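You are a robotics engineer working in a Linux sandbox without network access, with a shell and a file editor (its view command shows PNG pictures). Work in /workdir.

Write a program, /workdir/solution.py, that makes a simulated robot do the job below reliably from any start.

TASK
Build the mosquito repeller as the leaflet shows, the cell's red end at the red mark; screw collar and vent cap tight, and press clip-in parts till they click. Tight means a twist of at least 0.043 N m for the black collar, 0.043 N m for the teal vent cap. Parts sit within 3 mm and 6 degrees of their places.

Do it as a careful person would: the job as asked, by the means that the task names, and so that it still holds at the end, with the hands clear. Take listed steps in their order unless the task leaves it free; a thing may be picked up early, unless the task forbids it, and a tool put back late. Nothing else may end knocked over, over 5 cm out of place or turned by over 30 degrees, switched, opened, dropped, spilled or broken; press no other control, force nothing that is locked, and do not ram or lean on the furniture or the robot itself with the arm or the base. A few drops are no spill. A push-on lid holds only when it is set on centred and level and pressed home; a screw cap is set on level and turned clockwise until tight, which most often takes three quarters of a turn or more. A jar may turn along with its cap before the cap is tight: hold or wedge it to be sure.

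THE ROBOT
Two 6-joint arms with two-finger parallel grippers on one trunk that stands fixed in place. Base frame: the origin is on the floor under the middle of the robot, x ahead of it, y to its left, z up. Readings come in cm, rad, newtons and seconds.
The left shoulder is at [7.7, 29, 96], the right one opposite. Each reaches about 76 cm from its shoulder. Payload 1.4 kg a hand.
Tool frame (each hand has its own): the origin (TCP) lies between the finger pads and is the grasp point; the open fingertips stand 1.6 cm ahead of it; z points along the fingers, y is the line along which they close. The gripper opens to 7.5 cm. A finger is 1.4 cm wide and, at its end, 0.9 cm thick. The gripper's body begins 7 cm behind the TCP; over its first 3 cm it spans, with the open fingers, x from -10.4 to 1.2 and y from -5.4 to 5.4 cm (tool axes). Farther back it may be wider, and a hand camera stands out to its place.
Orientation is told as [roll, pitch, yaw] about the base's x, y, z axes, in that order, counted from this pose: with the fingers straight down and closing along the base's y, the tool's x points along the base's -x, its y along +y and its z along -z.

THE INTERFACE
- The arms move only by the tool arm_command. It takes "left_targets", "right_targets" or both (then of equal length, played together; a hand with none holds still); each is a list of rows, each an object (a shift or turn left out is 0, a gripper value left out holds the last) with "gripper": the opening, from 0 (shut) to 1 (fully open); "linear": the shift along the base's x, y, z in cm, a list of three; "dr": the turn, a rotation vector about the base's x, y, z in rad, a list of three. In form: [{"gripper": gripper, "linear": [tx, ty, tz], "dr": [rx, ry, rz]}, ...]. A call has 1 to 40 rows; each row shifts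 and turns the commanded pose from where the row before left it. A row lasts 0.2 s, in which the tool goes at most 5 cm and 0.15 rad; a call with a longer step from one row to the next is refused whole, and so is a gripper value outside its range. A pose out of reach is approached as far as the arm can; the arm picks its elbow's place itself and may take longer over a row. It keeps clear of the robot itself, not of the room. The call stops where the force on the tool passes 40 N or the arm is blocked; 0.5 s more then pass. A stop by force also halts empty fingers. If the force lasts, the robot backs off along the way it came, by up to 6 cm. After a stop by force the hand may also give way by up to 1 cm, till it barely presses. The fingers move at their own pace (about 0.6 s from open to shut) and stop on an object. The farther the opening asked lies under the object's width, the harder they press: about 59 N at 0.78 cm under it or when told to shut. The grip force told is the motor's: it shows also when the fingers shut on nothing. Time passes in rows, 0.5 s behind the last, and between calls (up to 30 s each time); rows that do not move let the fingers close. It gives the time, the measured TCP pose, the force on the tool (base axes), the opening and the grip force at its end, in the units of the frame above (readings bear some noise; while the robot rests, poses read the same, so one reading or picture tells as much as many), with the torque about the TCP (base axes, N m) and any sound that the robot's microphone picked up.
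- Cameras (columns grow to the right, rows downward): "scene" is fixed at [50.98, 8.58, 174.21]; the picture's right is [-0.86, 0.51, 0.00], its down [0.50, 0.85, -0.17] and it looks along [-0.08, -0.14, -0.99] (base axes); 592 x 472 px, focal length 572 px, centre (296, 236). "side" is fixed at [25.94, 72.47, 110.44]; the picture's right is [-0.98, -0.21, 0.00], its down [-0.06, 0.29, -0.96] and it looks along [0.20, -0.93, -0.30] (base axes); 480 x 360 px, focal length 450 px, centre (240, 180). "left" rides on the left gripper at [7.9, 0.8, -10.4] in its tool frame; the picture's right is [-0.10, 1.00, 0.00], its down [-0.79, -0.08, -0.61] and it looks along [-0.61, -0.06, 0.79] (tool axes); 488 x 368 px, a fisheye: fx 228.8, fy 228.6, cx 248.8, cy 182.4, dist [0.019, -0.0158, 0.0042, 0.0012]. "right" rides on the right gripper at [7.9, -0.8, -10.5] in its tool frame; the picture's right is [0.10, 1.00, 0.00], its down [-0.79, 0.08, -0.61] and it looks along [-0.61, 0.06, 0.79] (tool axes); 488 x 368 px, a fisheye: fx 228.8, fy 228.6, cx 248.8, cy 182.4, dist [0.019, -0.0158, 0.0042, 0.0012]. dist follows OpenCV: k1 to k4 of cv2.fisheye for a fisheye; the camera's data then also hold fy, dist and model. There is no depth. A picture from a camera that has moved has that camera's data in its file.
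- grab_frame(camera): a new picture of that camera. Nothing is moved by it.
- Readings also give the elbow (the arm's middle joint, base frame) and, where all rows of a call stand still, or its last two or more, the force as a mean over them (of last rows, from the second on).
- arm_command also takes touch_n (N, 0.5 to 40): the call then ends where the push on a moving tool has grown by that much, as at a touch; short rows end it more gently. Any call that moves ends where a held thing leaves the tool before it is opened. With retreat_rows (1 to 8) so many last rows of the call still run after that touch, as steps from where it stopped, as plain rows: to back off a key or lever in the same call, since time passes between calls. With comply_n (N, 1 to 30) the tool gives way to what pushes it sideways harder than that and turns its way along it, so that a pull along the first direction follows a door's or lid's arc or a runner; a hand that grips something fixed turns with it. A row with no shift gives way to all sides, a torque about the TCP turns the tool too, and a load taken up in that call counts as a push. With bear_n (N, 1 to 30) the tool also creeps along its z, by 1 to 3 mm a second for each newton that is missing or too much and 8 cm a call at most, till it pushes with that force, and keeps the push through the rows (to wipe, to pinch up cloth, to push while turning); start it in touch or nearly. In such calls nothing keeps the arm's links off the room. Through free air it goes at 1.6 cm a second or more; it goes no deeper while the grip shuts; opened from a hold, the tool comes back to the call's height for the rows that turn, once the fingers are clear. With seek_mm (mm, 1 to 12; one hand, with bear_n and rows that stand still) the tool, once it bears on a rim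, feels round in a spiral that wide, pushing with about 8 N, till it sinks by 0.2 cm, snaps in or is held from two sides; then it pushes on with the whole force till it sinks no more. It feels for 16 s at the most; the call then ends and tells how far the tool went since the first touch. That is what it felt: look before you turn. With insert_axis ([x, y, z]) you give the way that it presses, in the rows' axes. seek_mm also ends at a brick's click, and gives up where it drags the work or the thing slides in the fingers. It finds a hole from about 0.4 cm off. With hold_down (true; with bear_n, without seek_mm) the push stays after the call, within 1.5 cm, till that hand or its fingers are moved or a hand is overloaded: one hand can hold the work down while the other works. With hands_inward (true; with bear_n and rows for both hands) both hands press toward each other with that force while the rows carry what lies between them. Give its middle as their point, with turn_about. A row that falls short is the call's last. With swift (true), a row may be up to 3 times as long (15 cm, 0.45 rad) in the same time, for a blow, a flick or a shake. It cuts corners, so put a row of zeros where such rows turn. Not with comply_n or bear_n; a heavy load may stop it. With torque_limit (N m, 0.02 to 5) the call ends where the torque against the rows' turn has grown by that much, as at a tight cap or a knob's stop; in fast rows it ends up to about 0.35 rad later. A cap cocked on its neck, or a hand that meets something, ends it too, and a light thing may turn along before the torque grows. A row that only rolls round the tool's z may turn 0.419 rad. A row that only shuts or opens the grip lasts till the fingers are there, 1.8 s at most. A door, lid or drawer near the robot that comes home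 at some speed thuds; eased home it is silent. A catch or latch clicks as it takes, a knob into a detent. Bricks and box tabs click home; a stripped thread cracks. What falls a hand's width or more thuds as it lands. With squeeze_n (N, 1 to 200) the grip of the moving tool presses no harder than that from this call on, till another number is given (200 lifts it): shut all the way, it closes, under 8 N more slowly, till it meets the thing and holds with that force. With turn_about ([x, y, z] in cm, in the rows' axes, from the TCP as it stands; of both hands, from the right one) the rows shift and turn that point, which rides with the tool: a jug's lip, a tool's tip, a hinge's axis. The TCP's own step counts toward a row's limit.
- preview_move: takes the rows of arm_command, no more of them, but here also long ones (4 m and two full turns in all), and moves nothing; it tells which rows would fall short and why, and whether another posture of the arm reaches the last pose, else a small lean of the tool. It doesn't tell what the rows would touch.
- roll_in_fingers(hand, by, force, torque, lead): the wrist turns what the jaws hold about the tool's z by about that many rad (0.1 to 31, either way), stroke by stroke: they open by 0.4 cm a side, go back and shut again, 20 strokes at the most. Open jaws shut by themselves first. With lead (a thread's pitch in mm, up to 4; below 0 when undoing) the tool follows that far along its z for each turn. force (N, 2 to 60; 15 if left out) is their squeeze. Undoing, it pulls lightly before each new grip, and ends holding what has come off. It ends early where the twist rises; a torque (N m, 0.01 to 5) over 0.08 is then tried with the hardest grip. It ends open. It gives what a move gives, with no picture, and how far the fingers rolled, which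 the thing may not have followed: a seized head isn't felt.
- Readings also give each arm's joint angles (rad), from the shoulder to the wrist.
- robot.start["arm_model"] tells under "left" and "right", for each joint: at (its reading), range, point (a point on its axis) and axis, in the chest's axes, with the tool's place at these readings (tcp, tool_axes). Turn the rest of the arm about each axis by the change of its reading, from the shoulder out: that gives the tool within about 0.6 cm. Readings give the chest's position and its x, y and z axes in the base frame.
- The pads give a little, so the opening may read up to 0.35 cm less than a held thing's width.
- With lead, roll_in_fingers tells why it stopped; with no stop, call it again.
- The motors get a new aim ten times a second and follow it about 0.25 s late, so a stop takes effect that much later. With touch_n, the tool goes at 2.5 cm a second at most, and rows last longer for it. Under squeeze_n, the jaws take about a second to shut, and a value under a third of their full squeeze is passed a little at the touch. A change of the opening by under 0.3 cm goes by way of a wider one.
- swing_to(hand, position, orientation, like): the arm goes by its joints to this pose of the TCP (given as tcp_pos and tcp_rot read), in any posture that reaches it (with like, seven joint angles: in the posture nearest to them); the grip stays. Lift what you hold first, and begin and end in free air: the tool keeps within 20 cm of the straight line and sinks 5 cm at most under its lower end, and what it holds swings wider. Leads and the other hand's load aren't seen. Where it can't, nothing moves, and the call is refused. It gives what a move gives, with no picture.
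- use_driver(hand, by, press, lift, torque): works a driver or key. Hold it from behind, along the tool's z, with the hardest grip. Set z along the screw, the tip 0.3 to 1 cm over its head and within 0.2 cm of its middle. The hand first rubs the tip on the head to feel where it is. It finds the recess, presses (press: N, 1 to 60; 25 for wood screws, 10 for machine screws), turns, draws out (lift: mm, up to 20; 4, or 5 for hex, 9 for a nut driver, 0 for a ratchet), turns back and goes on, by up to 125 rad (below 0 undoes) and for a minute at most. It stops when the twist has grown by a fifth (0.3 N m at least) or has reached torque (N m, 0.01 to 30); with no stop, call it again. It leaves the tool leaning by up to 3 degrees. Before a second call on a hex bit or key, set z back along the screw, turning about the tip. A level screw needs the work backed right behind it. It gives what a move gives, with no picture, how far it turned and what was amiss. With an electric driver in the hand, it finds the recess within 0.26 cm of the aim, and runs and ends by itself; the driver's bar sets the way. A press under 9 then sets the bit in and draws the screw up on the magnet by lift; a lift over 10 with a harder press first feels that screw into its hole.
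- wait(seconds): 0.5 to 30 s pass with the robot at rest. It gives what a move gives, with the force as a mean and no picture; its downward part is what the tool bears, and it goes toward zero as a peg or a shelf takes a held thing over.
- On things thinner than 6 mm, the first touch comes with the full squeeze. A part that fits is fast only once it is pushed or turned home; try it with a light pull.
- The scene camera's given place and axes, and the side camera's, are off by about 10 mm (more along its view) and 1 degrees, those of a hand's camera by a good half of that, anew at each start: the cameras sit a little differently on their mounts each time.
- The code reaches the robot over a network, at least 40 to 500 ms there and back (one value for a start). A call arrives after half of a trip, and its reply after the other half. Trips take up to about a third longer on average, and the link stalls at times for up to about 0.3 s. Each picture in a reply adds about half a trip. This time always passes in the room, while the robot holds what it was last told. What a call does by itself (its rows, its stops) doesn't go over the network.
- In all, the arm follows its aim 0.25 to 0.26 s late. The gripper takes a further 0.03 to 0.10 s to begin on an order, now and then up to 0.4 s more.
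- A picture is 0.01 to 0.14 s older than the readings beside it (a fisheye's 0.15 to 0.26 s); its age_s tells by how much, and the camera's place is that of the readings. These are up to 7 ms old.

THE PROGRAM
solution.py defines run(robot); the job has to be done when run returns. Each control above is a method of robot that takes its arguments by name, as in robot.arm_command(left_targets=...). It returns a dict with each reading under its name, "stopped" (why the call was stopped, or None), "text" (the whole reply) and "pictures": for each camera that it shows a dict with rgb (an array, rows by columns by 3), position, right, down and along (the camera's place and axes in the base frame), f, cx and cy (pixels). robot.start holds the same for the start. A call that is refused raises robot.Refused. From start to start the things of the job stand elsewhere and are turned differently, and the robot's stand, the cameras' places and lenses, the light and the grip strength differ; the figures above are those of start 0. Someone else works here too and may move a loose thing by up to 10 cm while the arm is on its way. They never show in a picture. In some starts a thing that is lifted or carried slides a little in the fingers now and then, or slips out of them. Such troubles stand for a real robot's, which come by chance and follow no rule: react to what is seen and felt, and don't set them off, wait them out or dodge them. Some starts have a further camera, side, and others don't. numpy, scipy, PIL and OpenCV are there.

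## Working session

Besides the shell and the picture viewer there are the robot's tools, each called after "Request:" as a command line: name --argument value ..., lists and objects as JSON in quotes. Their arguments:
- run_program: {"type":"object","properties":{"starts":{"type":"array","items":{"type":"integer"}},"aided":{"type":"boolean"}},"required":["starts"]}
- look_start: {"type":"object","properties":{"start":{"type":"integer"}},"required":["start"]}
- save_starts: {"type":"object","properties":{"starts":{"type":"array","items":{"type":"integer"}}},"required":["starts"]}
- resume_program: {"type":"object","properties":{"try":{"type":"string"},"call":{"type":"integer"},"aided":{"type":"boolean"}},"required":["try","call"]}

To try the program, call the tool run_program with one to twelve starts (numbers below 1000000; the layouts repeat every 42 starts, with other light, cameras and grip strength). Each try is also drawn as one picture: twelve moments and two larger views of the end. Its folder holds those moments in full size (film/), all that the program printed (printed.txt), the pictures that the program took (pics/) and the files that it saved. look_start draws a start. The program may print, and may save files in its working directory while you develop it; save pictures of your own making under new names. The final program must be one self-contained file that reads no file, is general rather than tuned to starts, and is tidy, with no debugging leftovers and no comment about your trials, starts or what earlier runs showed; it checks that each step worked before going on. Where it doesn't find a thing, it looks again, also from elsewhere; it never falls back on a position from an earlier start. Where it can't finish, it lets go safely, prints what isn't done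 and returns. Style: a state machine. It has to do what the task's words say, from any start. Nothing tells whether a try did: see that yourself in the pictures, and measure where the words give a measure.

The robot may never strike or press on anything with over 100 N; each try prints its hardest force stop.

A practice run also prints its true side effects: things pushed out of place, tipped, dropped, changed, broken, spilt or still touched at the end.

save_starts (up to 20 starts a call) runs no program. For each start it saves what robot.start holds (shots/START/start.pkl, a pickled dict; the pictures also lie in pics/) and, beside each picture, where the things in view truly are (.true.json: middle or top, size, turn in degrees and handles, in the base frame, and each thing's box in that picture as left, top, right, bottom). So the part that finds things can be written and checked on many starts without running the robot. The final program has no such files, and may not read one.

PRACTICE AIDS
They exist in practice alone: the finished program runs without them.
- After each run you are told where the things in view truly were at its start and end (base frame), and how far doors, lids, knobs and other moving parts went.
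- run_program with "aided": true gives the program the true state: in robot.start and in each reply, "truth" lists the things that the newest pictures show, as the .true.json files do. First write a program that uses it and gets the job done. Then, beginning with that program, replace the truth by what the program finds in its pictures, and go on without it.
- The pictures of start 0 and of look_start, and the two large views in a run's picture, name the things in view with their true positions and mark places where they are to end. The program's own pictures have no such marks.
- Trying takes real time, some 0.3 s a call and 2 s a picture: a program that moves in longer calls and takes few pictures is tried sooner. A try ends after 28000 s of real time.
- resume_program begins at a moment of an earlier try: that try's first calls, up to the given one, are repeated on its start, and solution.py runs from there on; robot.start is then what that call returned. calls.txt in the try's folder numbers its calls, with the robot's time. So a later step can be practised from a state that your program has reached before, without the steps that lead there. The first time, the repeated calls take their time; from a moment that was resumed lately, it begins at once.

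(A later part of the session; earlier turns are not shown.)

```bash
cd /workdir; cat src/c_*.py src/g_*.py
```

```text
# ---------------------------------------------------------------- shapes

CREASE, ROUNDED, SIDE, MARK, DARK, LIGHT, COLD = range(7)
WOOD, SLATE, WHITE, BLACK, TEAL, GREEN, LIME, RED, AMBER, BROWN, BEIGE = range(11)
UNKNOWN = -1


class Shape:
    """A model made of boxes and drums: edges to fit, solids that hide, and coloured skin."""

    def __init__(self, colour, step):
        self.colour, self.step = colour, step
        self.edges, self.skin = np.zeros((0, 17)), np.zeros((0, 8))
        self.solids, self.hulls = [], []

    def spaced(self, length, step):
        n = max(2, round(length / step))
        return (np.arange(n) + 0.5) / n

    def circle(self, radius, step):
        n = max(12, 4 * round(1.57 * radius / step))
        return about(2, (np.arange(n) + 0.5) * 2 * np.pi / n)[..., 0]

    def edge(self, points, along, face_a, face_b, outward, kind, bulge=0.0):
        columns = [np.broadcast_to(v, points.shape) for v in (points, along, face_a, face_b, outward)]
        self.edges = np.vstack([self.edges, np.hstack(columns + [[[kind, bulge]] * len(points)])])

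    def line(self, a, b, *rest):
        self.edge(a + np.outer(self.spaced(norm(b - a), self.step), b - a), unit(b - a), *rest)

    def cover(self, points, normals, area, colour):
        colour = self.colour if colour is None else colour
        rest = [[area / len(points), colour]] * len(points)
        self.skin = np.vstack([self.skin, np.hstack([points, np.broadcast_to(normals, points.shape), rest])])

    def solid(self, normals, offsets, hull):
        self.solids.append((normals, offsets))
        self.hulls.append(hull)
        self.corners = np.vstack(self.hulls)
        self.middle = (self.corners.min(0) + self.corners.max(0)) / 2
        self.radius = norm(self.corners - self.middle, axis=1).max()
        outside = self.skin[:, :3] + 0.02 * self.skin[:, 3:6]
        self.skin = self.skin[~np.any([(outside @ N.T < b).all(1) for N, b in self.solids], 0)]
        return self

    def box(self, low, high, rounding=0.0, colour=None):
        low, high, axes = np.array(low, float), np.array(high, float), np.eye(3)
        centre, half = (low + high) / 2, (high - low) / 2
        inner = axes * (half - rounding)
        for k in range(3):
            i, j = (k + 1) % 3, (k + 2) % 3
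            for a in (-1, 1):
                for b in (-1, 1):
                    middle = centre + a * inner[i] + b * inner[j]
                    self.line(middle - inner[k], middle + inner[k], a * axes[i], b * axes[j],
                              unit(a * axes[i] + b * axes[j]), ROUNDED if rounding else CREASE, rounding)
                s, t = np.meshgrid(*(2 * self.spaced(half[m], self.step) - 1 for m in (i, j)))
                points = centre + a * half[k] * axes[k] + np.outer(s, inner[i]) + np.outer(t, inner[j])
                self.cover(points, a * axes[k], 4 * half[i] * half[j], colour)
        signs = np.array(np.meshgrid(*[(-1, 1)] * 3)).reshape(3, -1).T
        return self.solid(np.vstack([axes, -axes]), np.r_[high, -low] - 0.35 * rounding, centre + signs * half)

    def drum(self, radius, bottom, top, x=0.0, y=0.0, ends=(True, True), colour=None):
        centre, rim = np.array([x, y, 0.0]), self.circle(radius, self.step)
        for z, up, shown in zip((bottom, top), (-1, 1), ends):
            self.line(centre + bottom * EZ, centre + top * EZ, EZ, EZ, up * EZ, SIDE, radius)
            if shown:
                self.edge(centre + z * EZ + radius * rim, cross(EZ, rim), rim, up * EZ, unit(rim + up * EZ), CREASE)
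                rings = radius * self.spaced(radius, 2 * self.step)
                disc = np.vstack([r * self.circle(r, 2 * self.step) for r in rings])
                self.cover(centre + z * EZ + disc, up * EZ, np.pi * radius ** 2, colour)
        rim, levels = self.circle(radius, 2 * self.step), self.spaced(top - bottom, 2 * self.step)
        for level in levels:
            self.cover(centre + radius * rim + (bottom + level * (top - bottom)) * EZ, rim,
                       2 * np.pi * radius * (top - bottom) / len(levels), colour)
        rim = self.circle(1, 0.4)
        return self.solid(np.vstack([rim, EZ, -EZ]), np.r_[rim @ centre + 0.98 * radius, top, -bottom],
                          np.vstack([centre + radius * rim + z * EZ for z in (bottom, top)]))

    def hole(self, radius, z, x=0.0, y=0.0, up=1, kind=DARK):
        centre, rim = np.array([x, y, z]), self.circle(radius, min(self.step, 0.2))
        if kind is not None:
            self.edge(centre + radius * rim, cross(EZ, rim), up * EZ, up * EZ, rim, kind)
        self.skin[norm(self.skin[:, :3] - centre, axis=1) < radius + 0.05, 7] = UNKNOWN
        return self

    def patch(self, centre, u, v, kind=None, colour=UNKNOWN):
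        """A rectangle with half sides u and v on the face whose normal is u x v."""
        centre, u, v = (np.array(a, float) for a in (centre, u, v))
        normal, offset = unit(cross(u, v)), self.skin[:, :3] - centre
        self.skin = self.skin[(np.abs(offset @ normal) > 0.02) | (np.abs(offset @ u) > u @ u + 0.05)
                              | (np.abs(offset @ v) > v @ v + 0.05)]
        s, t = np.meshgrid(*(1.5 * self.spaced(norm(a), self.step) - 0.75 for a in (u, v)))
        self.cover(centre + np.outer(s, u) + np.outer(t, v), normal, 4 * norm(u) * norm(v), colour)
        for a, b in ((u, v), (v, u), (-u, v), (-v, u)) if kind is not None else ():
            self.line(centre + a - b, centre + a + b, normal, normal, unit(a), kind)
        return self

    def outline(self, eye, stride=1):
        """Edge points as seen from one or many eyes: place, direction, outward side, kind, rim, shown."""
        edges, eye = self.edges[::stride], eye[..., None, :]
        points, along, face_a, face_b, outward = (edges[:, k:k + 3] for k in range(0, 15, 3))
        kind, bulge = edges[:, 15].astype(int), edges[:, 16:]
        distance = np.sqrt(dot(eye - points, eye - points))[..., None]
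        ray = (eye - points) / distance
        a, b = dot(face_a, ray), dot(face_b, ray)
        side = unit(cross(along, ray))
        side *= np.where(kind == SIDE, outward[:, 2], np.sign(dot(side, outward)))[..., None]
        sine = np.minimum(bulge / distance, 0.9)
        rim = (a * b < 0) | (kind == SIDE)
        shown = np.choose(kind, [np.maximum(a, b) > 0.04, rim, rim, a > 0.2, a > 0.2, np.minimum(a, b) > 0.2,
                                 rim | (a == b) & (a > 0.2)])
        points = points + bulge * (side * np.sqrt(1 - sine ** 2) + ray * sine)
        return points, along, side, kind, rim, shown & (np.abs(dot(along, ray)) < 0.97)

    def hides(self, points, eye):
        hidden = np.zeros(len(points), bool)
        for normals, offsets in self.solids:
            rate = (eye - points) @ normals.T + 1e-9
            t = (offsets - 0.03 - points @ normals.T) / rate
            hidden |= np.where(rate < 0, t, 0).max(1) < np.where(rate > 0, t, 1).min(1)
        return hidden


FOOT_TOP, SOCKET_X, BAY_X, LAMP_X = 2.42, -3.56, 2.25, 5.855
PAD_HALF, PAD_TOP = np.array([11.2, 14.5]), 1.4


def pad_shape():
    """The pad is colder in colour than the wood around it, and lighter on top than at its sides."""
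    shape = Shape(SLATE, 0.6).box((*-PAD_HALF, 0), (*PAD_HALF, PAD_TOP))
    rim = shape.edges[shape.edges[:, 5] == 0]
    rim[:, 14], rim[:, 15] = 0, COLD
    top = rim[rim[:, 2] > 1]
    top[:, 15] = LIGHT
    shape.edges = np.vstack([rim, top])
    return shape


def plug_shape(colour, head, stem, neck, top):
    return Shape(colour, 0.15).drum(head, neck, top).drum(stem, 0, neck, ends=(True, False))


def with_pins(shape, length, places):
    for x, y in places:
        shape.box((x - 0.14, y - 0.14, 0), (x + 0.14, y + 0.14, length), 0.1)
    return shape


SHAPES = {
    "trunk": Shape(BLACK, 20).box((-12, -44, 81), (17, 44, 86.5)),
    "leaflet": Shape(WHITE, 1.5).box((0, -21.5, -0.1), (33, 21.5, 0)),
    "pad": pad_shape(),
    "foot": Shape(WHITE, 0.4).box((-7.6, -5, 0), (7.6, 5, FOOT_TOP), 0.4)
    .box((SOCKET_X - 2.44, -2.13, FOOT_TOP - 0.2), (SOCKET_X + 2.44, 2.13, 3.2), colour=UNKNOWN)
    .patch((SOCKET_X, 0, 3.2), (1.86, 0, 0), (0, 1.57, 0), MARK)
    .patch((BAY_X, 0, FOOT_TOP), (0.96, 0, 0), (0, 3.31, 0), DARK)
    .hole(0.19, FOOT_TOP, BAY_X, 3.91).hole(0.19, FOOT_TOP, BAY_X, -3.91)
    .hole(0.385, FOOT_TOP, LAMP_X, 2).hole(0.59, FOOT_TOP, LAMP_X, -2),
    "cell": Shape(GREEN, 0.25).drum(0.9, 0, 5.2, ends=(True, False))
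    .drum(0.9, 5.2, 6.4, ends=(False, True), colour=RED).hole(0.8, 0, up=-1, kind=None),
    "cover": with_pins(Shape(TEAL, 0.3).box((-1.35, -4.4, 0.55), (1.35, 4.4, 1.9))
                       .patch((0, 0, 0.55), (0, 4.15, 0), (1.08, 0, 0), DARK, TEAL), 0.55, [(0, -3.91), (0, 3.91)]),
    "lens": plug_shape(LIME, 0.61, 0.35, 0.62, 1.6),
    "button": plug_shape(AMBER, 0.86, 0.56, 0.62, 1.6),
    "refill": Shape(AMBER, 0.25).box((-1.8, -1.5, 0), (1.8, 1.5, 4.26), 0.46).drum(0.9, 4.2, 5.4).hole(0.567, 5.4)
    .patch((0, -1.5, 2.75), (1.2, 0, 0), (0, 0, 0.95), colour=WHITE),
    "holder": plug_shape(WHITE, 0.83, 0.54, 0.6, 1.4).hole(0.335, 1.4).hole(0.335, 0, up=-1),
    "collar": Shape(BLACK, 0.2).drum(1.29, 0, 2.2).hole(0.48, 2.2, kind=MARK).hole(1.0, 0, up=-1, kind=MARK),
    "wick": Shape(BEIGE, 0.3).drum(0.35, 0, 8.5),
    "shell": Shape(WHITE, 0.3).box((-2.8, -2.5, 0), (2.8, 2.5, 6.83), 0.12).drum(1.98, 6.8, 7.4)
    .hole(1.69, 7.4, kind=MARK).patch((0, -2.5, 2.7), (0.45, 0, 0), (0, 0, 1.2), colour=AMBER)
    .patch((0, 0, 0), (0, 2.2, 0), (2.5, 0, 0), DARK),
    "ring": with_pins(Shape(BROWN, 0.2).drum(1.42, 0.42, 2.2).hole(0.53, 2.2).hole(0.53, 0.42, up=-1)
                      .patch((1.05, 0, 2.2), (0.3, 0, 0), (0, 0.2, 0), COLD)
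                      .patch((-1.05, 0, 2.2), (0.3, 0, 0), (0, 0.2, 0), COLD), 0.42, [(-1, 0), (1, 0)]),
    "cap": Shape(TEAL, 0.25).drum(2.44, 0, 2.4).hole(0.64, 2.4, kind=MARK).hole(2.05, 0, up=-1),
}


# ---------------------------------------------------------------- the parts

UPRIGHT, LYING, INVERTED = about(1, [0, QUARTER, np.pi])
ROUND_RESTS = (UPRIGHT, LYING, INVERTED)
BOX_RESTS = (UPRIGHT, about(0, QUARTER), about(0, -QUARTER), LYING, about(1, -QUARTER), INVERTED)
LOOSE, CLIP, SCREW = range(3)


@dataclass
class Part:
    title: str
    rests: tuple                # the attitudes in which it can lie on a flat surface, the usual one first
    turns: int = 0              # in how many turns about its z it fits; 0 for any
    hollow: tuple = None        # the middle of its hollow in the pad, and how deep it sits there
    widths: tuple = ()          # between the fingers, closing along its y and its x; one if it is round
    band: tuple = ()            # where along its z it can be gripped: from, best, to
    carrier: str = None         # the part that it is fitted to
    seat: np.ndarray = None     # its pose in the carrier's frame when it is home
    ledges: tuple = ()          # the heights above home at which it can catch on a rim, the highest first
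    spare: float = 0.0          # how far above home the fingers may have to let go
    fixing: int = LOOSE


PARTS = {
    "foot": Part("heater foot", (UPRIGHT,), turns=1),
    "shell": Part("heater shell", BOX_RESTS, turns=1, widths=(5.0, 5.6), band=(1.0, 4.8, 6.7),
                  carrier="foot", seat=pose(t=(SOCKET_X, 0, FOOT_TOP)), ledges=(2.6, 0.78), fixing=CLIP),
    "cap": Part("vent cap", ROUND_RESTS, widths=(4.88,), band=(0.1, 1.2, 2.3),
                carrier="shell", seat=pose(t=(0, 0, 6.83)), ledges=(1.15, 0.57), fixing=SCREW),
    "cover": Part("cell cover", (UPRIGHT, *about(1, [0.4, -0.4]), *BOX_RESTS[1:]), turns=2, hollow=(-5.5, -11, 0.55),
                  widths=(np.inf, 2.7), band=(0.55, 1.25, 1.9),
                  carrier="foot", seat=pose(t=(BAY_X, 0, FOOT_TOP - 0.55)), ledges=(0.55,), fixing=CLIP),
    "refill": Part("refill", BOX_RESTS, turns=1, widths=(3.0, 3.6), band=(0.5, 2.8, 3.9),
                   carrier="foot", seat=pose(t=(SOCKET_X, 0, 2.2)), ledges=(1.0,), fixing=CLIP),
    "cell": Part("heater cell", (LYING, UPRIGHT, INVERTED), hollow=(6, -11, 0.2), widths=(1.8,), band=(0, 3.2, 6.4),
                 carrier="foot", seat=pose(about(0, -QUARTER), (BAY_X, -3.2, 2.4)), ledges=(0.9,), spare=0.4),
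    "ring": Part("heating ring", (UPRIGHT, about(0, 0.3), LYING, INVERTED), turns=2, hollow=(0, 1.8, 0.42),
                 widths=(2.84,), band=(0.45, 1.6, 2.2),
                 carrier="shell", seat=pose(t=(0, 0, 5.78)), ledges=(2.4, 1.2), spare=0.3, fixing=CLIP),
    "collar": Part("collar", ROUND_RESTS, widths=(2.58,), band=(0.1, 1.2, 2.15),
                   carrier="refill", seat=pose(t=(0, 0, 4.3)), ledges=(1.9, 1.1), fixing=SCREW),
    "button": Part("button cap", ROUND_RESTS, hollow=(-7.5, 1.8, 0.6), widths=(1.72,), band=(0.62, 1.1, 1.6),
                   carrier="foot", seat=pose(t=(LAMP_X, -2, FOOT_TOP - 0.62)), ledges=(0.62,), fixing=CLIP),
    "lens": Part("lamp lens", ROUND_RESTS, hollow=(-7.5, -4.5, 0.6), widths=(1.22,), band=(0.62, 1.1, 1.6),
                 carrier="foot", seat=pose(t=(LAMP_X, 2, FOOT_TOP - 0.62)), ledges=(0.62,), fixing=CLIP),
    "holder": Part("wick holder", (*ROUND_RESTS, about(1, 1.19)), hollow=(-7.5, 9.8, 0.6), widths=(1.66,), band=(0.6, 1.0, 1.4),
                   carrier="refill", seat=pose(t=(0, 0, 4.8)), ledges=(0.6,), fixing=CLIP),
    "wick": Part("wick", (UPRIGHT, LYING), hollow=(7.2, -4.5, 1.2), widths=(0.7,), band=(0, 7.4, 8.5),
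                 carrier="refill", seat=pose(t=(0, 0, 0.3)), ledges=(6.2,)),
}
STEPS = ("cell", "cover", "lens", "button", "refill", "holder", "collar", "wick", "shell", "ring", "cap")
HOLLOWS = np.array([np.add(PARTS[name].hollow[:2], offset) for name, offsets in (
    ("cover", np.outer([-3.9, 3.9], EY[:2])), ("cell", np.outer([-2.7, -1, 1, 2.7], EX[:2])), ("ring", np.outer([-1, 1], EY[:2])),
    ("button", [0]), ("lens", [0]), ("holder", [0]), ("wick", [0])) for offset in offsets])
```

```bash
cd /workdir; cat src/d_*.py src/e_*.py
```

```text
# ---------------------------------------------------------------- fitting shapes to pictures

# For each colour: the mean of (log red/green, log blue/green, log brightness), taken relative
# to the pad, and the lower triangle of the root of its covariance.
COLOURS = np.array([
    (0.245, -0.582, 0.018, 0.030, -0.073, 0.062, -0.001, 0.020, 0.266),
    (-0.003, 0.003, -0.036, 0.016, -0.001, 0.015, 0.017, 0.035, 0.181),
    (0.078, -0.112, 0.295, 0.024, -0.023, 0.029, -0.040, 0.166, 0.288),
    (0.071, -0.110, -0.850, 0.059, -0.106, 0.063, 0.004, 0.130, 0.280),
    (-0.612, -0.092, -0.045, 0.130, -0.007, 0.027, 0.061, -0.013, 0.319),
    (-0.445, -0.407, -0.071, 0.070, 0.034, 0.029, -0.014, -0.029, 0.241),
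    (-0.589, -0.744, -0.109, 0.138, 0.019, 0.077, -0.065, 0.119, 0.292),
    (0.879, -0.182, -0.171, 0.144, -0.031, 0.041, -0.020, 0.006, 0.244),
    (0.460, -0.720, -0.250, 0.070, -0.170, 0.117, 0.066, 0.010, 0.361),
    (0.522, -0.227, -0.188, 0.079, -0.054, 0.044, 0.135, -0.024, 0.353),
    (0.133, -0.218, -0.064, 0.028, -0.032, 0.031, 0.116, 0.007, 0.284)], np.float32)


class Thing:
    """A shape with a pose and its covariance. A fitted part rides on its base; a level one rests flat."""

    def __init__(self, name, T, cov=None, base=None, shape=None, level=False):
        self.name, self.local, self.cov, self.base = name, T, cov, base
        self.shape, self.level, self.rating = shape or SHAPES[name], level, 0.0

    @property
    def T(self):
        return self.local if self.base is None else self.base.T @ self.local

    @T.setter
    def T(self, T):
        self.local, self.base = T, None

    @property
    def middle(self):
        return apply(self.T, self.shape.middle)


class View:
    """A picture, with the camera's pose and the pixels that the hand itself covers."""

    def __init__(self, picture, T=None, cov=None):
        self.image = cv2.GaussianBlur(picture["rgb"].astype(np.float32), (0, 0), 0.6)
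        self.focal = np.array([picture["f"], picture.get("fy", picture["f"])])
        self.centre = np.array([picture["cx"], picture["cy"]]) - 0.5
        self.dist = picture["dist"] if picture.get("model") == "fisheye" else None
        u, _, v = np.linalg.svd(np.array([picture["right"], picture["down"], picture["along"]]).T)
        self.T, self.cov = pose(u @ v, picture["position"]) if T is None else T, cov
        self.free = np.pad(np.ones(np.array(self.image.shape[:2]) - 8, np.uint8), 4)
        if self.dist is not None:
            self.free *= cv2.circle(np.zeros_like(self.free), self.centre.astype(int), 238, 1, -1)
        self.white, self.sensitivity, self.maps = np.ones(3), None, {}

    @property
    def eye(self):
        return self.T[:3, 3]

    def moved(self, T):
        view = copy(self)
        view.T = T
        return view

    def project(self, X):
        return self.pixels((np.asarray(X, float) - self.eye) @ self.T[:3, :3])

    def pixels(self, X):
        if self.dist is None:
            return self.centre + self.focal * X[..., :2] / np.maximum(X[..., 2:], 1e-3)
        r = np.hypot(X[..., 0], X[..., 1]) + 1e-9
        angle = np.arctan2(r, X[..., 2])
        s, k = np.minimum(angle * angle, 2.5), self.dist
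        angle *= 1 + s * (k[0] + s * (k[1] + s * (k[2] + s * k[3])))
        return self.centre + self.focal * X[..., :2] * (angle / r)[..., None]

    def sample(self, uv, image=None):
        image = self.image if image is None else image
        flat = np.zeros((-(-uv.size // 1024) * 512 + 512, 2), np.float32)
        flat[:uv.size // 2] = uv.reshape(-1, 2)
        values = cv2.remap(image, flat.reshape(-1, 512, 2), None, cv2.INTER_LINEAR)
        return values.reshape(len(flat), -1)[:uv.size // 2].reshape(uv.shape[:-1] + image.shape[2:])

    def shows(self, uv):
        return self.free[self.cells(uv)] > 0

    def cells(self, uv):
        return tuple(np.clip(uv[..., k] + 0.5, 0, self.free.shape[1 - k] - 1).astype(np.intp) for k in (1, 0))

    def edginess(self, uv, tangent):
        """From -0.3 to 0.7: how clearly an edge runs through these pixels in these directions."""
        if "edges" not in self.maps:
            dx, dy = (cv2.Sobel(self.image, -1, k, 1 - k) / 8 for k in (1, 0))
            channels = []
            for angle in np.arange(6) * np.pi / 6:
                across, along = (((dy * np.cos(a) - dx * np.sin(a)) ** 2).mean(2) for a in np.float32([angle, angle + QUARTER]))
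                strength = cv2.dilate(across / (across + 3 * along + 9), np.ones((2, 2)), anchor=(0, 0))
                channels.append((255 * cv2.GaussianBlur(strength, (0, 0), 1.0)).astype(np.uint8))
            self.maps["edges"] = np.array(channels)
        channel = np.rint(np.arctan2(tangent[..., 1], tangent[..., 0]) * 6 / np.pi).astype(int) % 6
        at = self.cells(uv - 0.5)
        return (self.maps["edges"][(channel, *at)] / 255 - 0.3) * self.free[at]

    def likeness(self, uv, colours):
        """From -0.4 to 0.6: how much more these pixels look like their colours than like any other."""
        if "colours" not in self.maps:
            r, g, b = np.log(self.image * np.float32(75 / self.white) + 12).transpose(2, 0, 1) - np.float32(np.log(87))
            odds = []
            for m0, m1, m2, l00, l10, l11, l20, l21, l22 in COLOURS:
                u = (r - g - m0) / l00
                v = (b - g - m1 - l10 * u) / l11
                w = ((r + g + b) / 3 - m2 - l20 * u - l21 * v) / l22
                odds.append((1 + (u * u + v * v + w * w) / 4) ** -3.5 / (l00 * l11 * l22))
            rest = odds[WOOD] + odds[SLATE] + 0.05 * sum(odds[TEAL:BEIGE]) + 0.01 * odds[WHITE] + 0.03
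            self.maps["colours"] = np.array([(255 * p / (p + rest)).astype(np.uint8) for p in odds])
        at = self.cells(uv)
        return (self.maps["colours"][(colours, *at)] / 255 - 0.4) * self.free[at]

    def without(self, things, border=1):
        """The same view with these things blanked out."""
        view = copy(self)
        view.free = self.free.copy()
        for thing in things:
            X = apply(thing.T, np.vstack([thing.shape.edges[:, :3], thing.shape.corners]))
            X = X[unit(X - self.eye) @ self.T[:3, 2] > 0.2]
            if len(X) > 2:
                hull = cv2.convexHull(np.rint(self.project(X)).astype(np.int32))
                cv2.polylines(cv2.fillConvexPoly(view.free, hull, 0), [hull], True, 0, border)
        return view

    def unhidden(self, X, others):
        clear, rays = np.ones(len(X), bool), unit(X - self.eye)
        for other in others:
            to = other.middle - self.eye
            near = np.flatnonzero(clear & ((rays @ to) ** 2 > to @ to - other.shape.radius ** 2))
            if len(near):
                back = inverse(other.T)
                clear[near] = ~other.shape.hides(apply(back, X[near]), apply(back, self.eye))
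        return clear

    def contour(self, thing, scene):
        """Visible edge points of a thing: in space, in the picture, their normals and kinds."""
        T = thing.T
        eye = apply(inverse(T), self.eye)
        points, along, side, kind, rim, keep = thing.shape.outline(eye)
        X = apply(T, points)
        uv = self.project(X + 0.01 * np.stack([0 * X, along @ T[:3, :3].T, side @ T[:3, :3].T]))
        keep &= self.shows(uv[0])
        keep[keep] = ~thing.shape.hides((points + 0.04 * side * rim[:, None])[keep], eye)
        keep[keep] = self.unhidden(X[keep], [o for o in scene if o.name != thing.name])
        normal = unit(uv[1] - uv[0])[:, ::-1] * [1, -1]
        normal *= np.sign((normal * (uv[2] - uv[0])).sum(1))[:, None]
        return X[keep], uv[0, keep], normal[keep], kind[keep]

    def find_edges(self, uv, normal, kind, reach):
        """How far along each normal the picture's edge lies (px), and how distinct it is."""
        s = np.arange(-reach - 0.5, reach + 0.6, 0.5)
        line = uv[:, None] + s[:, None] * normal[:, None]
        tangent = normal[:, None, ::-1] * [1, -1]
        colours = self.sample(np.stack([line - tangent, line, line + tangent])).mean(0)
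        change = colours[:, 2:] - colours[:, :-2]
        light = change.mean(2)
        g = np.sqrt(light ** 2 + 1.5 * ((change - light[..., None]) ** 2).sum(2))
        signed = np.maximum([light, -light, 0.7 * (change[..., 0] - change[..., 2])], 0)
        g, s = np.choose(kind[:, None], [g, g, g, g, *signed]), s[1:-1]
        peak = (g[:, 1:-1] >= g[:, :-2]) & (g[:, 1:-1] > g[:, 2:])
        j = (peak * np.sqrt(g[:, 1:-1]) * np.exp(-0.5 * (s[1:-1] / (0.6 * reach)) ** 2)).argmax(1)
        i = np.arange(len(g))
        a, b, c = g[i, j], g[i, j + 1], g[i, j + 2]
        offset = s[j + 1] + 0.5 * np.clip(0.5 * (a - c) / np.minimum(a - 2 * b + c, -1e-6), -1, 1)
        return offset, peak[i, j] * b * b / (b * b + 16)

    def slope(self, X, normal):
        """Pixels along each normal for each cm that X moves."""
        uv = self.project(X + 0.01 * np.vstack([np.zeros(3), np.eye(3)])[:, None])
        return ((uv[1:] - uv[0]) * normal).sum(2).T / 0.01

    def skin(self, thing, scene, masked=True):
        """Visible skin points of a thing: pixels, colours and the area of each (px)."""
        skin, eye = thing.shape.skin, apply(inverse(thing.T), self.eye)
        to = eye - skin[:, :3]
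        facing = (skin[:, 3:6] * unit(to)).sum(1)
        X = apply(thing.T, skin[:, :3])
        uv = self.project(X)
        keep = (facing > 0.15) & (skin[:, 7] != UNKNOWN) & (self.shows(uv) | (not masked))
        keep[keep] = ~thing.shape.hides(skin[keep, :3] + 0.04 * skin[keep, 3:6], eye)
        keep[keep] = self.unhidden(X[keep], [o for o in scene if o.name != thing.name])
        area = skin[:, 6] * facing * self.focal.prod() / (to * to).sum(1)
        return uv[keep], skin[keep, 7].astype(int), area[keep]


def best_nudge(view, things, scene, centre, cov):
    """The motion of some things about a centre, as likely as cov tells, that best lays their edges on the picture's."""
    X, uv, normal, _ = (np.concatenate(column) for column in zip(*(view.contour(thing, scene) for thing in things)))
    X, uv, normal = (column[::1 + len(X) // 250] for column in (X, uv, normal))
    slopes, root = np.stack([view.slope(X, axis) for axis in np.eye(2)], 1), np.linalg.cholesky(cov)
    J = np.concatenate([slopes, cross((X - centre)[:, None], slopes)], 2) @ root
    rng, best = np.random.default_rng(0), np.zeros((1, 6))
    for scale in (1.4, 0.6, 0.25):
        tries = np.vstack([best, best[rng.integers(len(best), size=700)] + scale * rng.normal(size=(700, 6))])
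        score = view.edginess(uv + np.moveaxis(J @ tries.T, 2, 0), normal[:, ::-1] * [1, -1]).sum(1)
        best = tries[np.argsort(0.1 * (tries ** 2).sum(1) - score)[:20]]
    return root @ best[0]


def adjust(views, things, free, scene, reaches, starts=()):
    """Moves the free views and things until the things' edges lie on those in the pictures.

    Their covariances serve as priors and are updated. Returns, for each thing, how many
    of its edge points were matched and how many were in view.
    """
    slots = {id(m): np.arange(6) + 6 * k for k, m in enumerate(free)}
    priors = [(m.T, np.linalg.inv(m.cov)) for m in free]
    for m, T in zip(free, starts):
        m.T = T
    for reach in reaches:
        H, b = np.zeros((6 * len(free),) * 2), np.zeros(6 * len(free))
        for m, (T, information) in zip(free, priors):
            H[np.ix_(*[slots[id(m)]] * 2)], b[slots[id(m)]] = information, information @ gap(T, m.T)
        matches = {thing.name: np.zeros(2) for thing in things}
        for view, thing in product(views, things):
            X, uv, normal, kind = view.contour(thing, scene)
            if len(X) < 3:
                continue
            offset, weight = view.find_edges(uv, normal, kind, reach)
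            matches[thing.name] += (weight * np.exp(-offset ** 2)).sum(), len(X)
            movers = [(m, sign) for m, sign in ((thing.base or thing, 1), (view, -1)) if id(m) in slots]
            if movers:
                slope = view.slope(X, normal)
                J = np.hstack([sign * np.c_[slope, cross(X - m.T[:3, 3], slope)] for m, sign in movers])
                weight /= (1 + (offset / (0.25 * reach)) ** 2) * (0.25 * reach) ** 2
                at = np.concatenate([slots[id(m)] for m, _ in movers])
                H[np.ix_(at, at)] += J.T @ (J * weight[:, None])
                b[at] += J.T @ (weight * offset)
        cov = np.linalg.inv(H) if free else None
        for m in free:
            m.T, m.cov = nudged(m.T, cov[slots[id(m)]] @ b), cov[np.ix_(*[slots[id(m)]] * 2)]
    return matches


# ---------------------------------------------------------------- room for the hands

def finger_side(z):
    """A finger's least x and its thickness, at z in the tool frame."""
    return (np.interp(z, [-5.2, -4.6, -3.7, -2.5, 0.1, 1.6], [-10, -8, -6, -4.5, -1.8, -0.6]),
            np.interp(z, [-7, -4.9, -1.2, 1.6], [2.6, 2.2, 0.9, 0.9]))


def hand_points(least, most):
    """Points that the fingers' ends sweep between two openings, and points on the rest of the hand (tool frame)."""
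    def level(z, xs, ys):
        back, thick = finger_side(z)
        return product(np.linspace(back, 0.6, xs), np.outer([-1, 1], np.linspace(least / 2, most / 2 + thick, ys)).flat, [z])

    ends = [point for z, xs in ((1.6, 3), (0.8, 3), (-0.4, 3), (-1.6, 4), (-2.7, 5)) for point in level(z, xs, 3)]
    rest = [*(point for z in (-3.7, -4.5, -5.2) for point in level(z, 4, 2)),
            *product(np.linspace(-10.4, 1.2, 6), np.linspace(-5.4, 5.4, 6), [-7]),
            *product([-10.4, 1.2], np.linspace(-5.4, 5.4, 5), [-10]),
            *[(x, y, z) for x, z in ((3, -10.6), (5.5, -10.6), (8, -10.2), (10.3, -10.6)) for y in (-2, 0, 2)],
            *product([-9, 0], [-4, 0, 4], [-13, -16, -19, -22, -25])]
    return np.array(ends), np.array(rest)


class Relief:
    """Height maps of the table and what stands on it, grown by a fine and a coarse margin."""

    CELL, ORIGIN, SIZE = 0.125, np.array([5.0, -70.0]), (640, 1120)

    def __init__(self, things, blanket=0.0):
        top = np.full(self.SIZE, TABLE + blanket, np.float32)
        x, y = (self.ORIGIN[k] + self.CELL * np.arange(self.SIZE[k]) for k in range(2))
        for thing in things:
            if thing.name == "pad":
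                ahead, aside = x - thing.middle[0], y - thing.middle[1]
                leaflet = np.outer(np.clip((ahead - 12) * 1.45, 0, 28), np.abs(aside - 9.5) < 22.5)
                top = np.maximum(top, (TABLE + leaflet).astype(np.float32))
            for hull in thing.shape.hulls if thing.name != "leaflet" else ():
                X = apply(thing.T, hull)
                outline = cv2.convexHull(((X[:, :2] - self.ORIGIN) / self.CELL * 16).astype(np.int32)[:, ::-1])
                inside = cv2.fillConvexPoly(np.zeros(self.SIZE, np.uint8), outline, 1, shift=4) > 0
                top[inside] = np.maximum(top[inside], X[:, 2].max())
        self.exact = top
        self.fine, self.coarse = (cv2.dilate(top, cv2.getStructuringElement(cv2.MORPH_ELLIPSE, (n, n))) for n in (5, 19))

    def height(self, X, top):
        i = np.clip(np.rint((X[..., :2] - self.ORIGIN) / self.CELL).astype(int), 0, np.array(self.SIZE) - 1)
        return top[i[..., 0], i[..., 1]]

    def above(self, T, points, top):
        X = points @ np.swapaxes(T[..., :3, :3], -1, -2) + T[..., None, :3, 3]
        return (X[..., 2] - self.height(X, top)).min(-1)

    def close_room(self, T, least, most, tight=False):
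        """Room under the fingers at work; the hand's body must keep a wider berth."""
        fingers, body = hand_points(least, most)
        return np.minimum(self.above(T, fingers, self.exact if tight else self.fine), self.above(T, body, self.coarse) - 0.3)

    def wide_room(self, T, opening, load=()):
        """Room under the hand and its load when under way."""
        return self.above(T, np.vstack([*hand_points(opening, opening), np.reshape(load, (-1, 3))]), self.coarse)
```

```bash
cd /workdir; cat src/f_*.py src/h_*.py
```

```text
# ---------------------------------------------------------------- a hand with its camera

FINGER_OUTLINE = np.array([(-5.638, 0.261, -4.361), (-1.791, 0.013, 0.064), (-0.542, 0.036, 1.6), (0.547, 0.036, 1.6),
                           (0.547, 0.312, 1.6), (0.634, 0.744, -1.195), (0.749, 2.163, -4.886), (0.769, 2.31, -5.54)])
FINGER_OUTWARD = [-EY, -EY, EZ - EY, EZ, EY, EY, EY]
BODY_ROW = 262
ROUGH, FINE = (12, 9, 7, 5, 4, 3, 2, 2), (6, 4, 3, 2, 2)


def finger_outlines(opening):
    return [((FINGER_OUTLINE + [0, opening / 2, 0]) * [1, side, 1], np.array([1, side, 1])) for side in (-1, 1)]


def pad_evidence(view, cameras, margin):
    """How well the pad's rim, bluer inside than out, fits these camera poses (in the pad's frame)."""
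    blue = np.log((view.image[..., 2] + 5) / (view.image[..., 0] + 5))
    rim = np.array([(s, t)[::k] for s in (-1, 1) for t in np.linspace(-0.92, 0.92, 12) for k in (-1, 1)])
    outward = np.trunc(rim)
    facing = ((cameras[:, None, :2, 3] - rim * PAD_HALF) * outward).sum(2) > 0
    uv = []
    for d, z in ((-margin, PAD_TOP), (margin, np.where(facing, 0, PAD_TOP)[..., None])):
        X = np.c_[rim * PAD_HALF + d * outward, [0] * len(rim)] + z * EZ
        uv.append(view.pixels((X - cameras[:, None, :3, 3]) @ cameras[:, :3, :3]))
    contrast = np.clip(view.sample(uv[0], blue) - view.sample(uv[1], blue) - 0.3, -0.3, 0.6)
    return (contrast * view.shows(uv[0]) * view.shows(uv[1])).sum(1)


def likely_cameras(view, pad):
    """Camera poses from which the pad looks as it does, by a search that narrows step by step."""
    rng, root = np.random.default_rng(0), np.linalg.cholesky(view.cov)
    best = np.zeros((1, 6))
    for scale, margin in ((1.3, 1.6), (0.6, 1.1), (0.35, 0.7), (0.2, 0.45), (0.1, 0.3), (0.05, 0.25)):
        tries = np.vstack([best, best[rng.integers(len(best), size=2000)] + scale * rng.normal(size=(2000, 6))])
        d = tries @ root.T
        cameras = pose(Rotation.from_rotvec(d[:, 3:]).as_matrix() @ view.T[:3, :3], view.eye + d[:, :3])
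        order = np.argsort(0.05 * (tries ** 2).sum(1) - pad_evidence(view, inverse(pad.T) @ cameras, margin))
        best = tries[order[:30]]
    return cameras[order[:30:6]]


def table_grid(low, high, step):
    x, y = np.meshgrid(*(np.arange(a, b + 1e-6, step) for a, b in zip(low, high)), indexing="ij")
    return np.stack([x, y, TABLE + 0 * x], -1)


class Hand(Arm):
    """An arm that knows where its camera is and finds its way over the table."""

    def __init__(self, robot, name):
        super().__init__(robot, name)
        self.held, self.opening, self.white, self.whites = None, self.OPEN, np.ones(3), []
        picture = robot.start["pictures"][name]
        self.mount = inverse(self.chain.forward(self.u)) @ View(picture).T
        self.fit_mount(picture)

    def fit_mount(self, picture):
        """Finds the camera's true place on the hand from the outline of the fingers."""
        shape = Shape(BLACK, 0.25)
        for outline, mirror in finger_outlines(self.width):
            for a, b, outward in zip(outline, outline[1:], FINGER_OUTWARD):
                facing = unit(self.mount[:3, 3] - a)
                shape.line(a, b, facing, facing, outward * mirror, DARK)
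        fingers, told, best = Thing("fingers", np.eye(4), shape=shape), View(picture, self.mount), 0
        told.free[BODY_ROW:] = 0
        for shift in product((-0.7, 0, 0.7), repeat=3):
            view = told.moved(shifted(told.T, shift))
            view.cov = spread(*[0.6] * 3, *[0.005] * 3)
            matched = adjust([view], [fingers], [view], [], ROUGH)["fingers"][0]
            if matched > best:
                best, self.mount = matched, view.T

    def view_of(self, picture):
        view = View(picture, self.mount)
        for outline, _ in finger_outlines(self.width):
            polygon = np.rint(view.project(outline)).astype(np.int32)
            polygon = np.vstack([polygon, [(polygon[-1, 0], 368), (polygon[0, 0], 368)]])
            cv2.polylines(cv2.fillPoly(view.free, [polygon], 0), [polygon], True, 0, 5)
        view.free[BODY_ROW:, 60:-60] = 0
        view.T, view.white = self.tool @ self.mount, self.white
        view.sensitivity = self.cal.sensitivity(self.u, view.eye - self.cal.x[15:18])
        view.cov = view.sensitivity @ self.cal.P @ view.sensitivity.T + spread(*[0.01] * 3, *[0.0005] * 3)
        return view

    def snap(self):
        """A view taken with the arm at rest."""
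        self.read(self.robot.wait(seconds=0.5))
        return self.view_of(self.robot.grab_frame(camera=self.name)["pictures"][self.name])

    def locate(self, view, landmarks, scene):
        """Fits the view to the pad and other landmarks; False if they don't look as expected."""
        expected = view.T

        def fit(start):
            trial = view.moved(expected)
            return *sum(adjust([trial], landmarks, [trial], scene, FINE, [start]).values()), trial

        searched = nudged(expected, -best_nudge(view, landmarks, scene, view.eye, view.cov + spread(*[0.15] * 3, 0, 0, 0)))
        fits = [fit(expected), fit(searched)]
        if all(matched < 0.45 * seen for matched, seen, _ in fits) or np.trace(view.cov[3:, 3:]) > 0.02 ** 2:
            fits += map(fit, likely_cameras(view, landmarks[0]))
        matched, seen, best = max(fits, key=lambda f: f[0] - 0.3 * f[1])
        change = gap(best.T, expected)
        if matched < max(12, 0.35 * seen) or change @ np.linalg.solve(view.cov, change) > 60:
            return False
        view.T = best.T
        return True

    def take(self, name, T):
        """Notes a part between the fingers, at pose T in the tool frame."""
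        self.held, self.taken = Thing(name, T), T

    def check_grip(self, view):
        """Fits the held part to a view, in the tool frame. A small part's size is a poor cue to its distance."""
        held, own = self.held, view.moved(self.mount)
        ray = unit(apply(self.taken, held.shape.middle) - own.eye)
        cov = spread(0.01, 0.04, 0.01, 0.002, 0.002 * held.shape.radius, 0.002)
        for direction, sigma in ((cross(ray, EY), 0.1), (ray, min(0.12, 0.01 * held.shape.radius ** 2))):
            cov[:3, :3] += sigma ** 2 * np.outer(direction, direction)
        pivot = lever(self.taken[:3, 3] - EZ)
        held.T, held.cov = self.taken, pivot @ cov @ pivot.T
        adjust([own], [held], [held], [], FINE)
        held.rating = rating(held, [own], [])

    def correct_depth(self, rise):
        """Moves the held part along the camera's line of sight, so that it stands this much higher."""
        ray = self.held.middle - self.mount[:3, 3]
        self.taken = self.held.T = pose(self.taken[:3, :3], self.held.T[:3, 3] + ray * rise / (self.tool[2, :3] @ ray))

    @property
    def load_points(self):
        if not self.held:
            return ()
        shape = self.held.shape
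        return apply(self.held.T, np.vstack([shape.corners, shape.skin[::1 + len(shape.skin) // 150, :3]]))

    def line_to(self, T, start=None, step=1.5):
        """Joint waypoints along a straight line."""
        start = self.tool if start is None else start
        d = gap(T, start)
        n = int(max(norm(d[:3]) / step, norm(d[3:]) / 0.08)) + 1
        return [self.cal.joints_for(nudged(start, d * k / n)) for k in range(1, n + 1)]

    def clear_above(self, T, relief, opening):
        """The lowest pose straight above T from which the hand can travel."""
        poses = shifted(np.tile(T, (29, 1, 1)), np.outer(np.arange(29) / 2, EZ))
        poses = poses[:max(1, np.argmin(np.r_[self.cal.solve(poses)[1] > 0.01, False]))]
        return poses[np.argmax(np.r_[relief.wide_room(poses[:-1], opening, self.load_points) > 1.2, True])]

    def slide(self, T, step=1.0, **options):
        self.follow(self.line_to(T, step=step), **options)

    def travel(self, T, relief, opening=None):
        """Goes up, over everything on the way, and straight down to T."""
        opening = self.opening if opening is None else opening
        widest = self.width if self.held else max(opening, self.width)
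        leave, arrive = self.clear_above(self.tool, relief, self.width), self.clear_above(T, relief, widest)
        a, b = self.cal.joints_for(leave), self.cal.joints_for(arrive)
        least = min(1.0, *relief.wide_room(np.array([leave, arrive]), widest, self.load_points)) - 0.3
        s, ways = np.linspace(0, 1, 61)[:, None], []
        for lift in np.arange(0, 0.7, 0.06):
            arch = np.minimum(1, 4 * np.minimum(s, 1 - s)) * lift * np.array([0, -1, 0, 0.5, 0, 0])
            path = np.clip(a + (b - a) * np.clip(s * 1.4 - 0.2, 0, 1) + arch, self.chain.low, self.chain.high)
            tools = shifted(self.chain.forward(path + self.cal.x[:6]), self.cal.x[15:18])
            ways.append((relief.wide_room(tools, widest, self.load_points).min(), path))
            if ways[-1][0] > least:
                break
        room, path = max(ways, key=lambda way: way[0])
        if room < min(least, 0) - 0.5:
            raise Trouble(f"there is no free way for the {self.name} hand")
        length = np.r_[0, np.cumsum(np.abs(np.diff(path, axis=0) / [0.08, 0.08, 0.1, 0.1, 0.1, 0.13]).max(1) + 1e-6)]
        marks = length[-1] * (1 - (1 - np.linspace(0, 1, int(1.3 * length[-1]) + 2)[1:]) ** 1.3)
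        path = np.array([np.interp(marks, length, column) for column in path.T]).T
        if norm(gap(leave, self.tool)) > 0.1:
            self.slide(leave, 1.5)
        self.opening = opening
        descent = self.line_to(T, arrive, 1.0) if norm(gap(T, arrive)) > 0.1 else []
        self.follow([*path, *[b] * bool(descent), *descent], None if self.held else opening)

    def vantage(self, point, distance, relief, bearing=0.0, slant=0.45):
        """A tool pose from which the camera sees the point well, from about this side."""
        away = point - self.chain.base
        bearings, slants, distances = (g.ravel() for g in np.meshgrid(
            np.arange(-1.6, 1.61, 0.2), np.arange(0.15, 1.2, 0.1), distance * np.array([1, 1.15, 1.35, 1.6, 2])))
        turn = about(2, np.arctan2(away[1], away[0]) + bearings)
        ahead = np.arctan2(-self.mount[0, 2], self.mount[2, 2])
        R = turn @ about(1, ahead - slants - 0.3) @ DOWN
        eye = point - distances[:, None] * (turn @ about(1, -slants) @ -EZ)
        T = pose(R, eye - R @ self.mount[:3, 3])
        cost = np.abs(bearings - bearing) + 2 * np.abs(slants - slant) + 3 * (distances / distance - 1)
        sight = point + (eye - point)[:, None] * np.linspace(0.2, 1, 12)[:, None]
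        cost += 5 * (relief.height(sight, relief.exact) > sight[..., 2]).any(1)
        cost += 100 * ((self.cal.solve(T)[1] < 0.06) | (relief.wide_room(T, self.OPEN, self.load_points) < 1.3))
        return T[cost.argmin()], cost.min()

    def park(self, relief):
        u = np.array([0.55 * np.sign(self.chain.base[1]), 0.15, 0.15, -0.3, 0, 0])
        if np.abs(u - self.u).max() > 0.1:
            self.travel(self.cal.true_pose(u), relief)

    def open_to(self, opening):
        self.held, self.opening = None, min(opening, self.OPEN)
        self.grip(self.opening)


# ---------------------------------------------------------------- finding parts

RESTING = spread(0.3, 0.3, 0.01, 0.002, 0.002, 0.2)
LEANING = spread(0.3, 0.3, 0.3, 0.2, 0.2, 0.2)


def on_pad(pad, X, inset=0.0):
    return (np.abs(X[..., :2] - pad.T[:2, 3]) < PAD_HALF - inset).all(-1)


def laid(shape, R, middle, level):
    """Poses with attitudes R, the shape's middle over given points and its lowest point at a level."""
    T = pose(R, middle - R @ shape.middle)
    T[..., 2, 3] = level - (R[..., 2, :] @ shape.corners.T).min(-1)
    return T


def trust(view, X):
    return np.minimum(1.0, (22 / norm(X - view.eye, axis=-1)) ** 2)


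class Search:
    """Looks for one part in some views: colour tells where, and edges tell exactly how it lies."""

    def __init__(self, name, views, scene):
        self.name, self.shape, self.part = name, SHAPES[name], PARTS[name]
        self.scene = [thing for thing in scene if thing.name != name]
        self.pad = next(thing for thing in scene if thing.name == "pad")
        parts = [thing for thing in self.scene if thing.name in PARTS]
        leaflet = [thing for thing in scene if thing.name == "leaflet"]
        self.all = [(view, blanked, blanked.without(leaflet)) for view in views for blanked in [view.without(parts)]]
        self.near = self.all
        skin = self.shape.skin[self.shape.skin[:, 7] != UNKNOWN]
        self.skin = skin[np.random.default_rng(0).permutation(len(skin))[:100]]

    def peaks(self, grid, count):
        """Where on the table the views agree that there is something of the part's colour."""
        level = np.where(on_pad(self.pad, grid), PAD_TOP, 0)
        size = np.sort(np.ptp(self.shape.corners, axis=0))
        score = -1
        for height in (0.5 * size[0], min(2, 0.7 * np.ptp(self.shape.corners[:, 2]))):
            X = grid + (level + height)[..., None] * EZ
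            votes, voters = 0, 0.2
            for _, _, view in self.all:
                uv, weight = view.project(X), trust(view, X)
                votes, voters = votes + weight * view.likeness(uv, self.shape.colour), voters + weight * view.shows(uv)
            score = np.maximum(score, votes / voters)
        score, peaks = cv2.GaussianBlur(score, (0, 0), 0.25 * size[1] / (grid[1, 0, 0] - grid[0, 0, 0])), []
        while len(peaks) < count and score.max() > (0 if peaks else -0.2):
            peaks.append(grid.reshape(-1, 3)[score.argmax()])
            score[norm(grid - peaks[-1], axis=-1) < self.shape.radius + 0.5] = -1
        return peaks

    def focus(self, point):
        order = np.argsort([norm(view.eye - point) + 99 * ~view.shows(view.project(point + 2 * EZ)) for _, view, _ in self.all])
        self.near = [self.all[k] for k in order[:4]]

    def scores(self, poses, edges=1.0):
        """For many poses: how well skin colours and edges fit, on average over the views."""
        turn, shift = np.swapaxes(poses[:, :3, :3], 1, 2), poses[:, None, :3, 3]
        X, normals = self.skin[:, :3] @ turn + shift, self.skin[:, 3:6] @ turn
        total = weights = 0
        for _, view, coloured in self.near:
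            facing = np.maximum(normals @ unit(view.eye - X[0].mean(0)), 0)
            score = 4 * (coloured.likeness(view.project(X), self.skin[:, 7].astype(int)) * facing) @ self.skin[:, 6] / self.skin[:, 6].sum()
            if edges:
                eyes = ((view.eye - shift) @ poses[:, :3, :3])[:, 0]
                points, along, _, _, _, shown = self.shape.outline(eyes, 1 + len(self.shape.edges) // 110)
                uv = view.project(points @ turn + shift)
                tangent = view.project((points + 0.05 * along) @ turn + shift) - uv
                score += 2 * edges * (view.edginess(uv, tangent) * shown).mean(1)
            total, weights = total + trust(view, X[0, 0]) * score, weights + trust(view, X[0, 0])
        return total / weights

    def climb(self, poses, starts, sigma, plan):
        """A random search that narrows down; plan gives, for each round, tries and the weight of edges."""
        rng, best = np.random.default_rng(0), np.atleast_2d(starts)
        for k, (count, edges) in enumerate(plan):
            tries = np.vstack([best, best[rng.integers(len(best), size=count)] + rng.normal(size=(count, len(sigma))) * sigma * 0.6 ** k])
            scores = self.scores(poses(tries), edges)
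            best = tries[np.argsort(-scores)[:max(3, count // 12)]]
        return scores.max(), poses(best)[0]

    def resting(self, rest, point, level, near):
        def poses(p):
            return laid(self.shape, about(2, p[:, 2]) @ rest, np.c_[p[:, :2], 0 * p[:, 0]], level)
        plain = self.part.turns == 0 and abs(rest[2, 2]) > 0.99
        starts = np.c_[np.tile(point[:2], (24, 1)), np.arange(24) * np.pi / 12]
        plan = [(40, 0), (30, 0), (20, 1)] if plain else [(240, 0), (120, 0), (80, 1), (50, 1), (40, 1)]
        return self.climb(poses, starts, np.array([near, near, 0.3]), plan)

    def guesses(self, peak):
        """Poses around a peak that fit: (score, pose, covariance, how odd it would be)."""
        near = 0.3 + 0.15 * self.shape.radius
        levels = [TABLE] * int(~on_pad(self.pad, peak, 2 * near)) + [TABLE + PAD_TOP] * int(on_pad(self.pad, peak, -2 * near))
        found = [(*self.resting(rest, peak, level, near), RESTING, 0.06 * (k > 0) + 0.06 * (rest[2, 2] < -0.9))
                 for (k, rest), level in product(enumerate(self.part.rests), levels)]
        found.sort(key=lambda guess: guess[3] - guess[0])
        found = found[:3]
        if self.name != "foot" and on_pad(self.pad, peak, -self.shape.radius - 1) and not on_pad(self.pad, peak, self.shape.radius):
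            def poses(p):
                R = Rotation.from_rotvec(p[:, 3:]).as_matrix()
                return pose(R, p[:, :3] - R @ self.shape.middle)
            for T in (found[0][1], laid(self.shape, self.part.rests[0], peak, TABLE + 0.6)):
                start = np.r_[apply(T, self.shape.middle), rotation_vector(T[:3, :3])]
                plan = [(300, 0), (200, 0), (120, 1), (80, 1), (60, 1)]
                found.append((*self.climb(poses, start, np.array([0.4] * 3 + [0.4, 0.4, 0.6]), plan), LEANING, 0.12))
        best = max(guess[0] for guess in found)
        return [(like, cov, odd + 0.06 * (cov is LEANING and like[2, 2] < -0.3))
                for score, T, cov, odd in found if score > best - 0.2 for like in self.lookalikes(T, cov is LEANING)]

    def lookalikes(self, T, leaning):
        """Poses that fill nearly the same space."""
        turns = about(2, np.arange(4) * QUARTER if self.name in ("shell", "refill") else [0, np.pi][:1 + (self.name == "foot")])
        if self.name != "cover" and (leaning or abs(T[2, 2]) < 0.2):
            turns = [*turns, *(INVERTED @ turns)]
        return [T @ pose(turn, self.shape.middle - turn @ self.shape.middle) for turn in turns]

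    def trial(self, T, cov, odd):
        thing, views = Thing(self.name, T, cov, level=cov is not LEANING), [view for view, _, _ in self.near]
        edges = refine(thing, views, self.scene)
        return thing, edges, colour_match(thing, [view for _, _, view in self.near], self.scene), odd

    def rated(self, trials):
        """The trials' things with their ratings, best first."""
        most_edges, most_area = (max(1, *(trial[k][1] for trial in trials)) for k in (1, 2))
        for thing, edges, colour, odd in trials:
            thing.rating = 1.3 * (edges[0] - 0.35 * edges[1]) / most_edges + colour[0] / most_area - odd
        return sorted((trial[0] for trial in trials), key=lambda thing: -thing.rating)

    def run(self, grid):
        """Candidates over a grid of table points, best first."""
        found = []
        if self.part.hollow:
            hollow = self.pad.T[:3, 3] + [*self.part.hollow[:2], 0]
            if norm(grid - hollow, axis=-1).min() < 1:
                self.focus(hollow)
                T = self.resting(self.part.rests[0], hollow, TABLE + PAD_TOP - self.part.hollow[2], 0.03)[1]
                found = self.rated([self.trial(T, spread(0.1, 0.1, 0.01, 0.005, 0.005, 0.2), -0.15)])
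        for peak in self.peaks(grid, 3):
            if max((thing.rating for thing in found), default=0) > 0.7:
                break
            self.focus(peak)
            found += self.rated([self.trial(*guess) for guess in self.guesses(peak)])
        return sorted(found, key=lambda thing: -thing.rating)


def colour_match(thing, views, scene):
    """The summed likeness of a thing's visible skin, and that skin's area (px)."""
    skins = [(view, *view.skin(thing, scene)) for view in views]
    return np.sum([(view.likeness(uv, colours) @ area, area.sum()) for view, uv, colours, area in skins], 0)


def turned_to_tabs(ring, views):
    """The ring's pose with its x through the two silver tabs, which are bluer than the rest."""
    turns = about(2, np.arange(72) * np.pi / 72)
    X = apply(ring.T, np.array([(r, y, 2.2) for r in (-1.15, -0.9, 0.9, 1.15) for y in (-0.08, 0.08)]) @ turns.transpose(0, 2, 1))
    score = np.zeros(len(turns))
    for view in views:
        if unit(view.eye - ring.middle) @ ring.T[:3, 2] > 0.3:
            uv = view.project(X)
            blue = view.sample(uv) @ [-1, 0, 1] / (view.sample(uv).sum(-1) + 10)
            shown = view.shows(uv)
            score += trust(view, ring.middle) ** 2 * ((blue - np.median(blue[shown]) if shown.any() else 0 * blue) * shown).sum(1)
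    return ring.T @ pose(turns[score.argmax()])


def refine(thing, views, scene, reaches=(4, 3, 2, 2)):
    """Fits one thing to views that stay as they are."""
    if thing.name == "ring":
        prior = thing.cov
        adjust(views, [thing], [thing], scene, reaches[:2])
        thing.T, thing.cov = turned_to_tabs(thing, views), prior
    return adjust(views, [thing], [thing], scene, reaches)[thing.name]


def rating(thing, views, scene):
    """How well a thing fits the views as it stands: about 1 if it is there, below 0 if not."""
    matched, seen = adjust(views, [thing], [], scene, [2])[thing.name]
    likeness, area = colour_match(thing, views, scene)
    return 1.3 * (matched - 0.35 * seen) / max(seen, 1) + likeness / max(area, 1)
```

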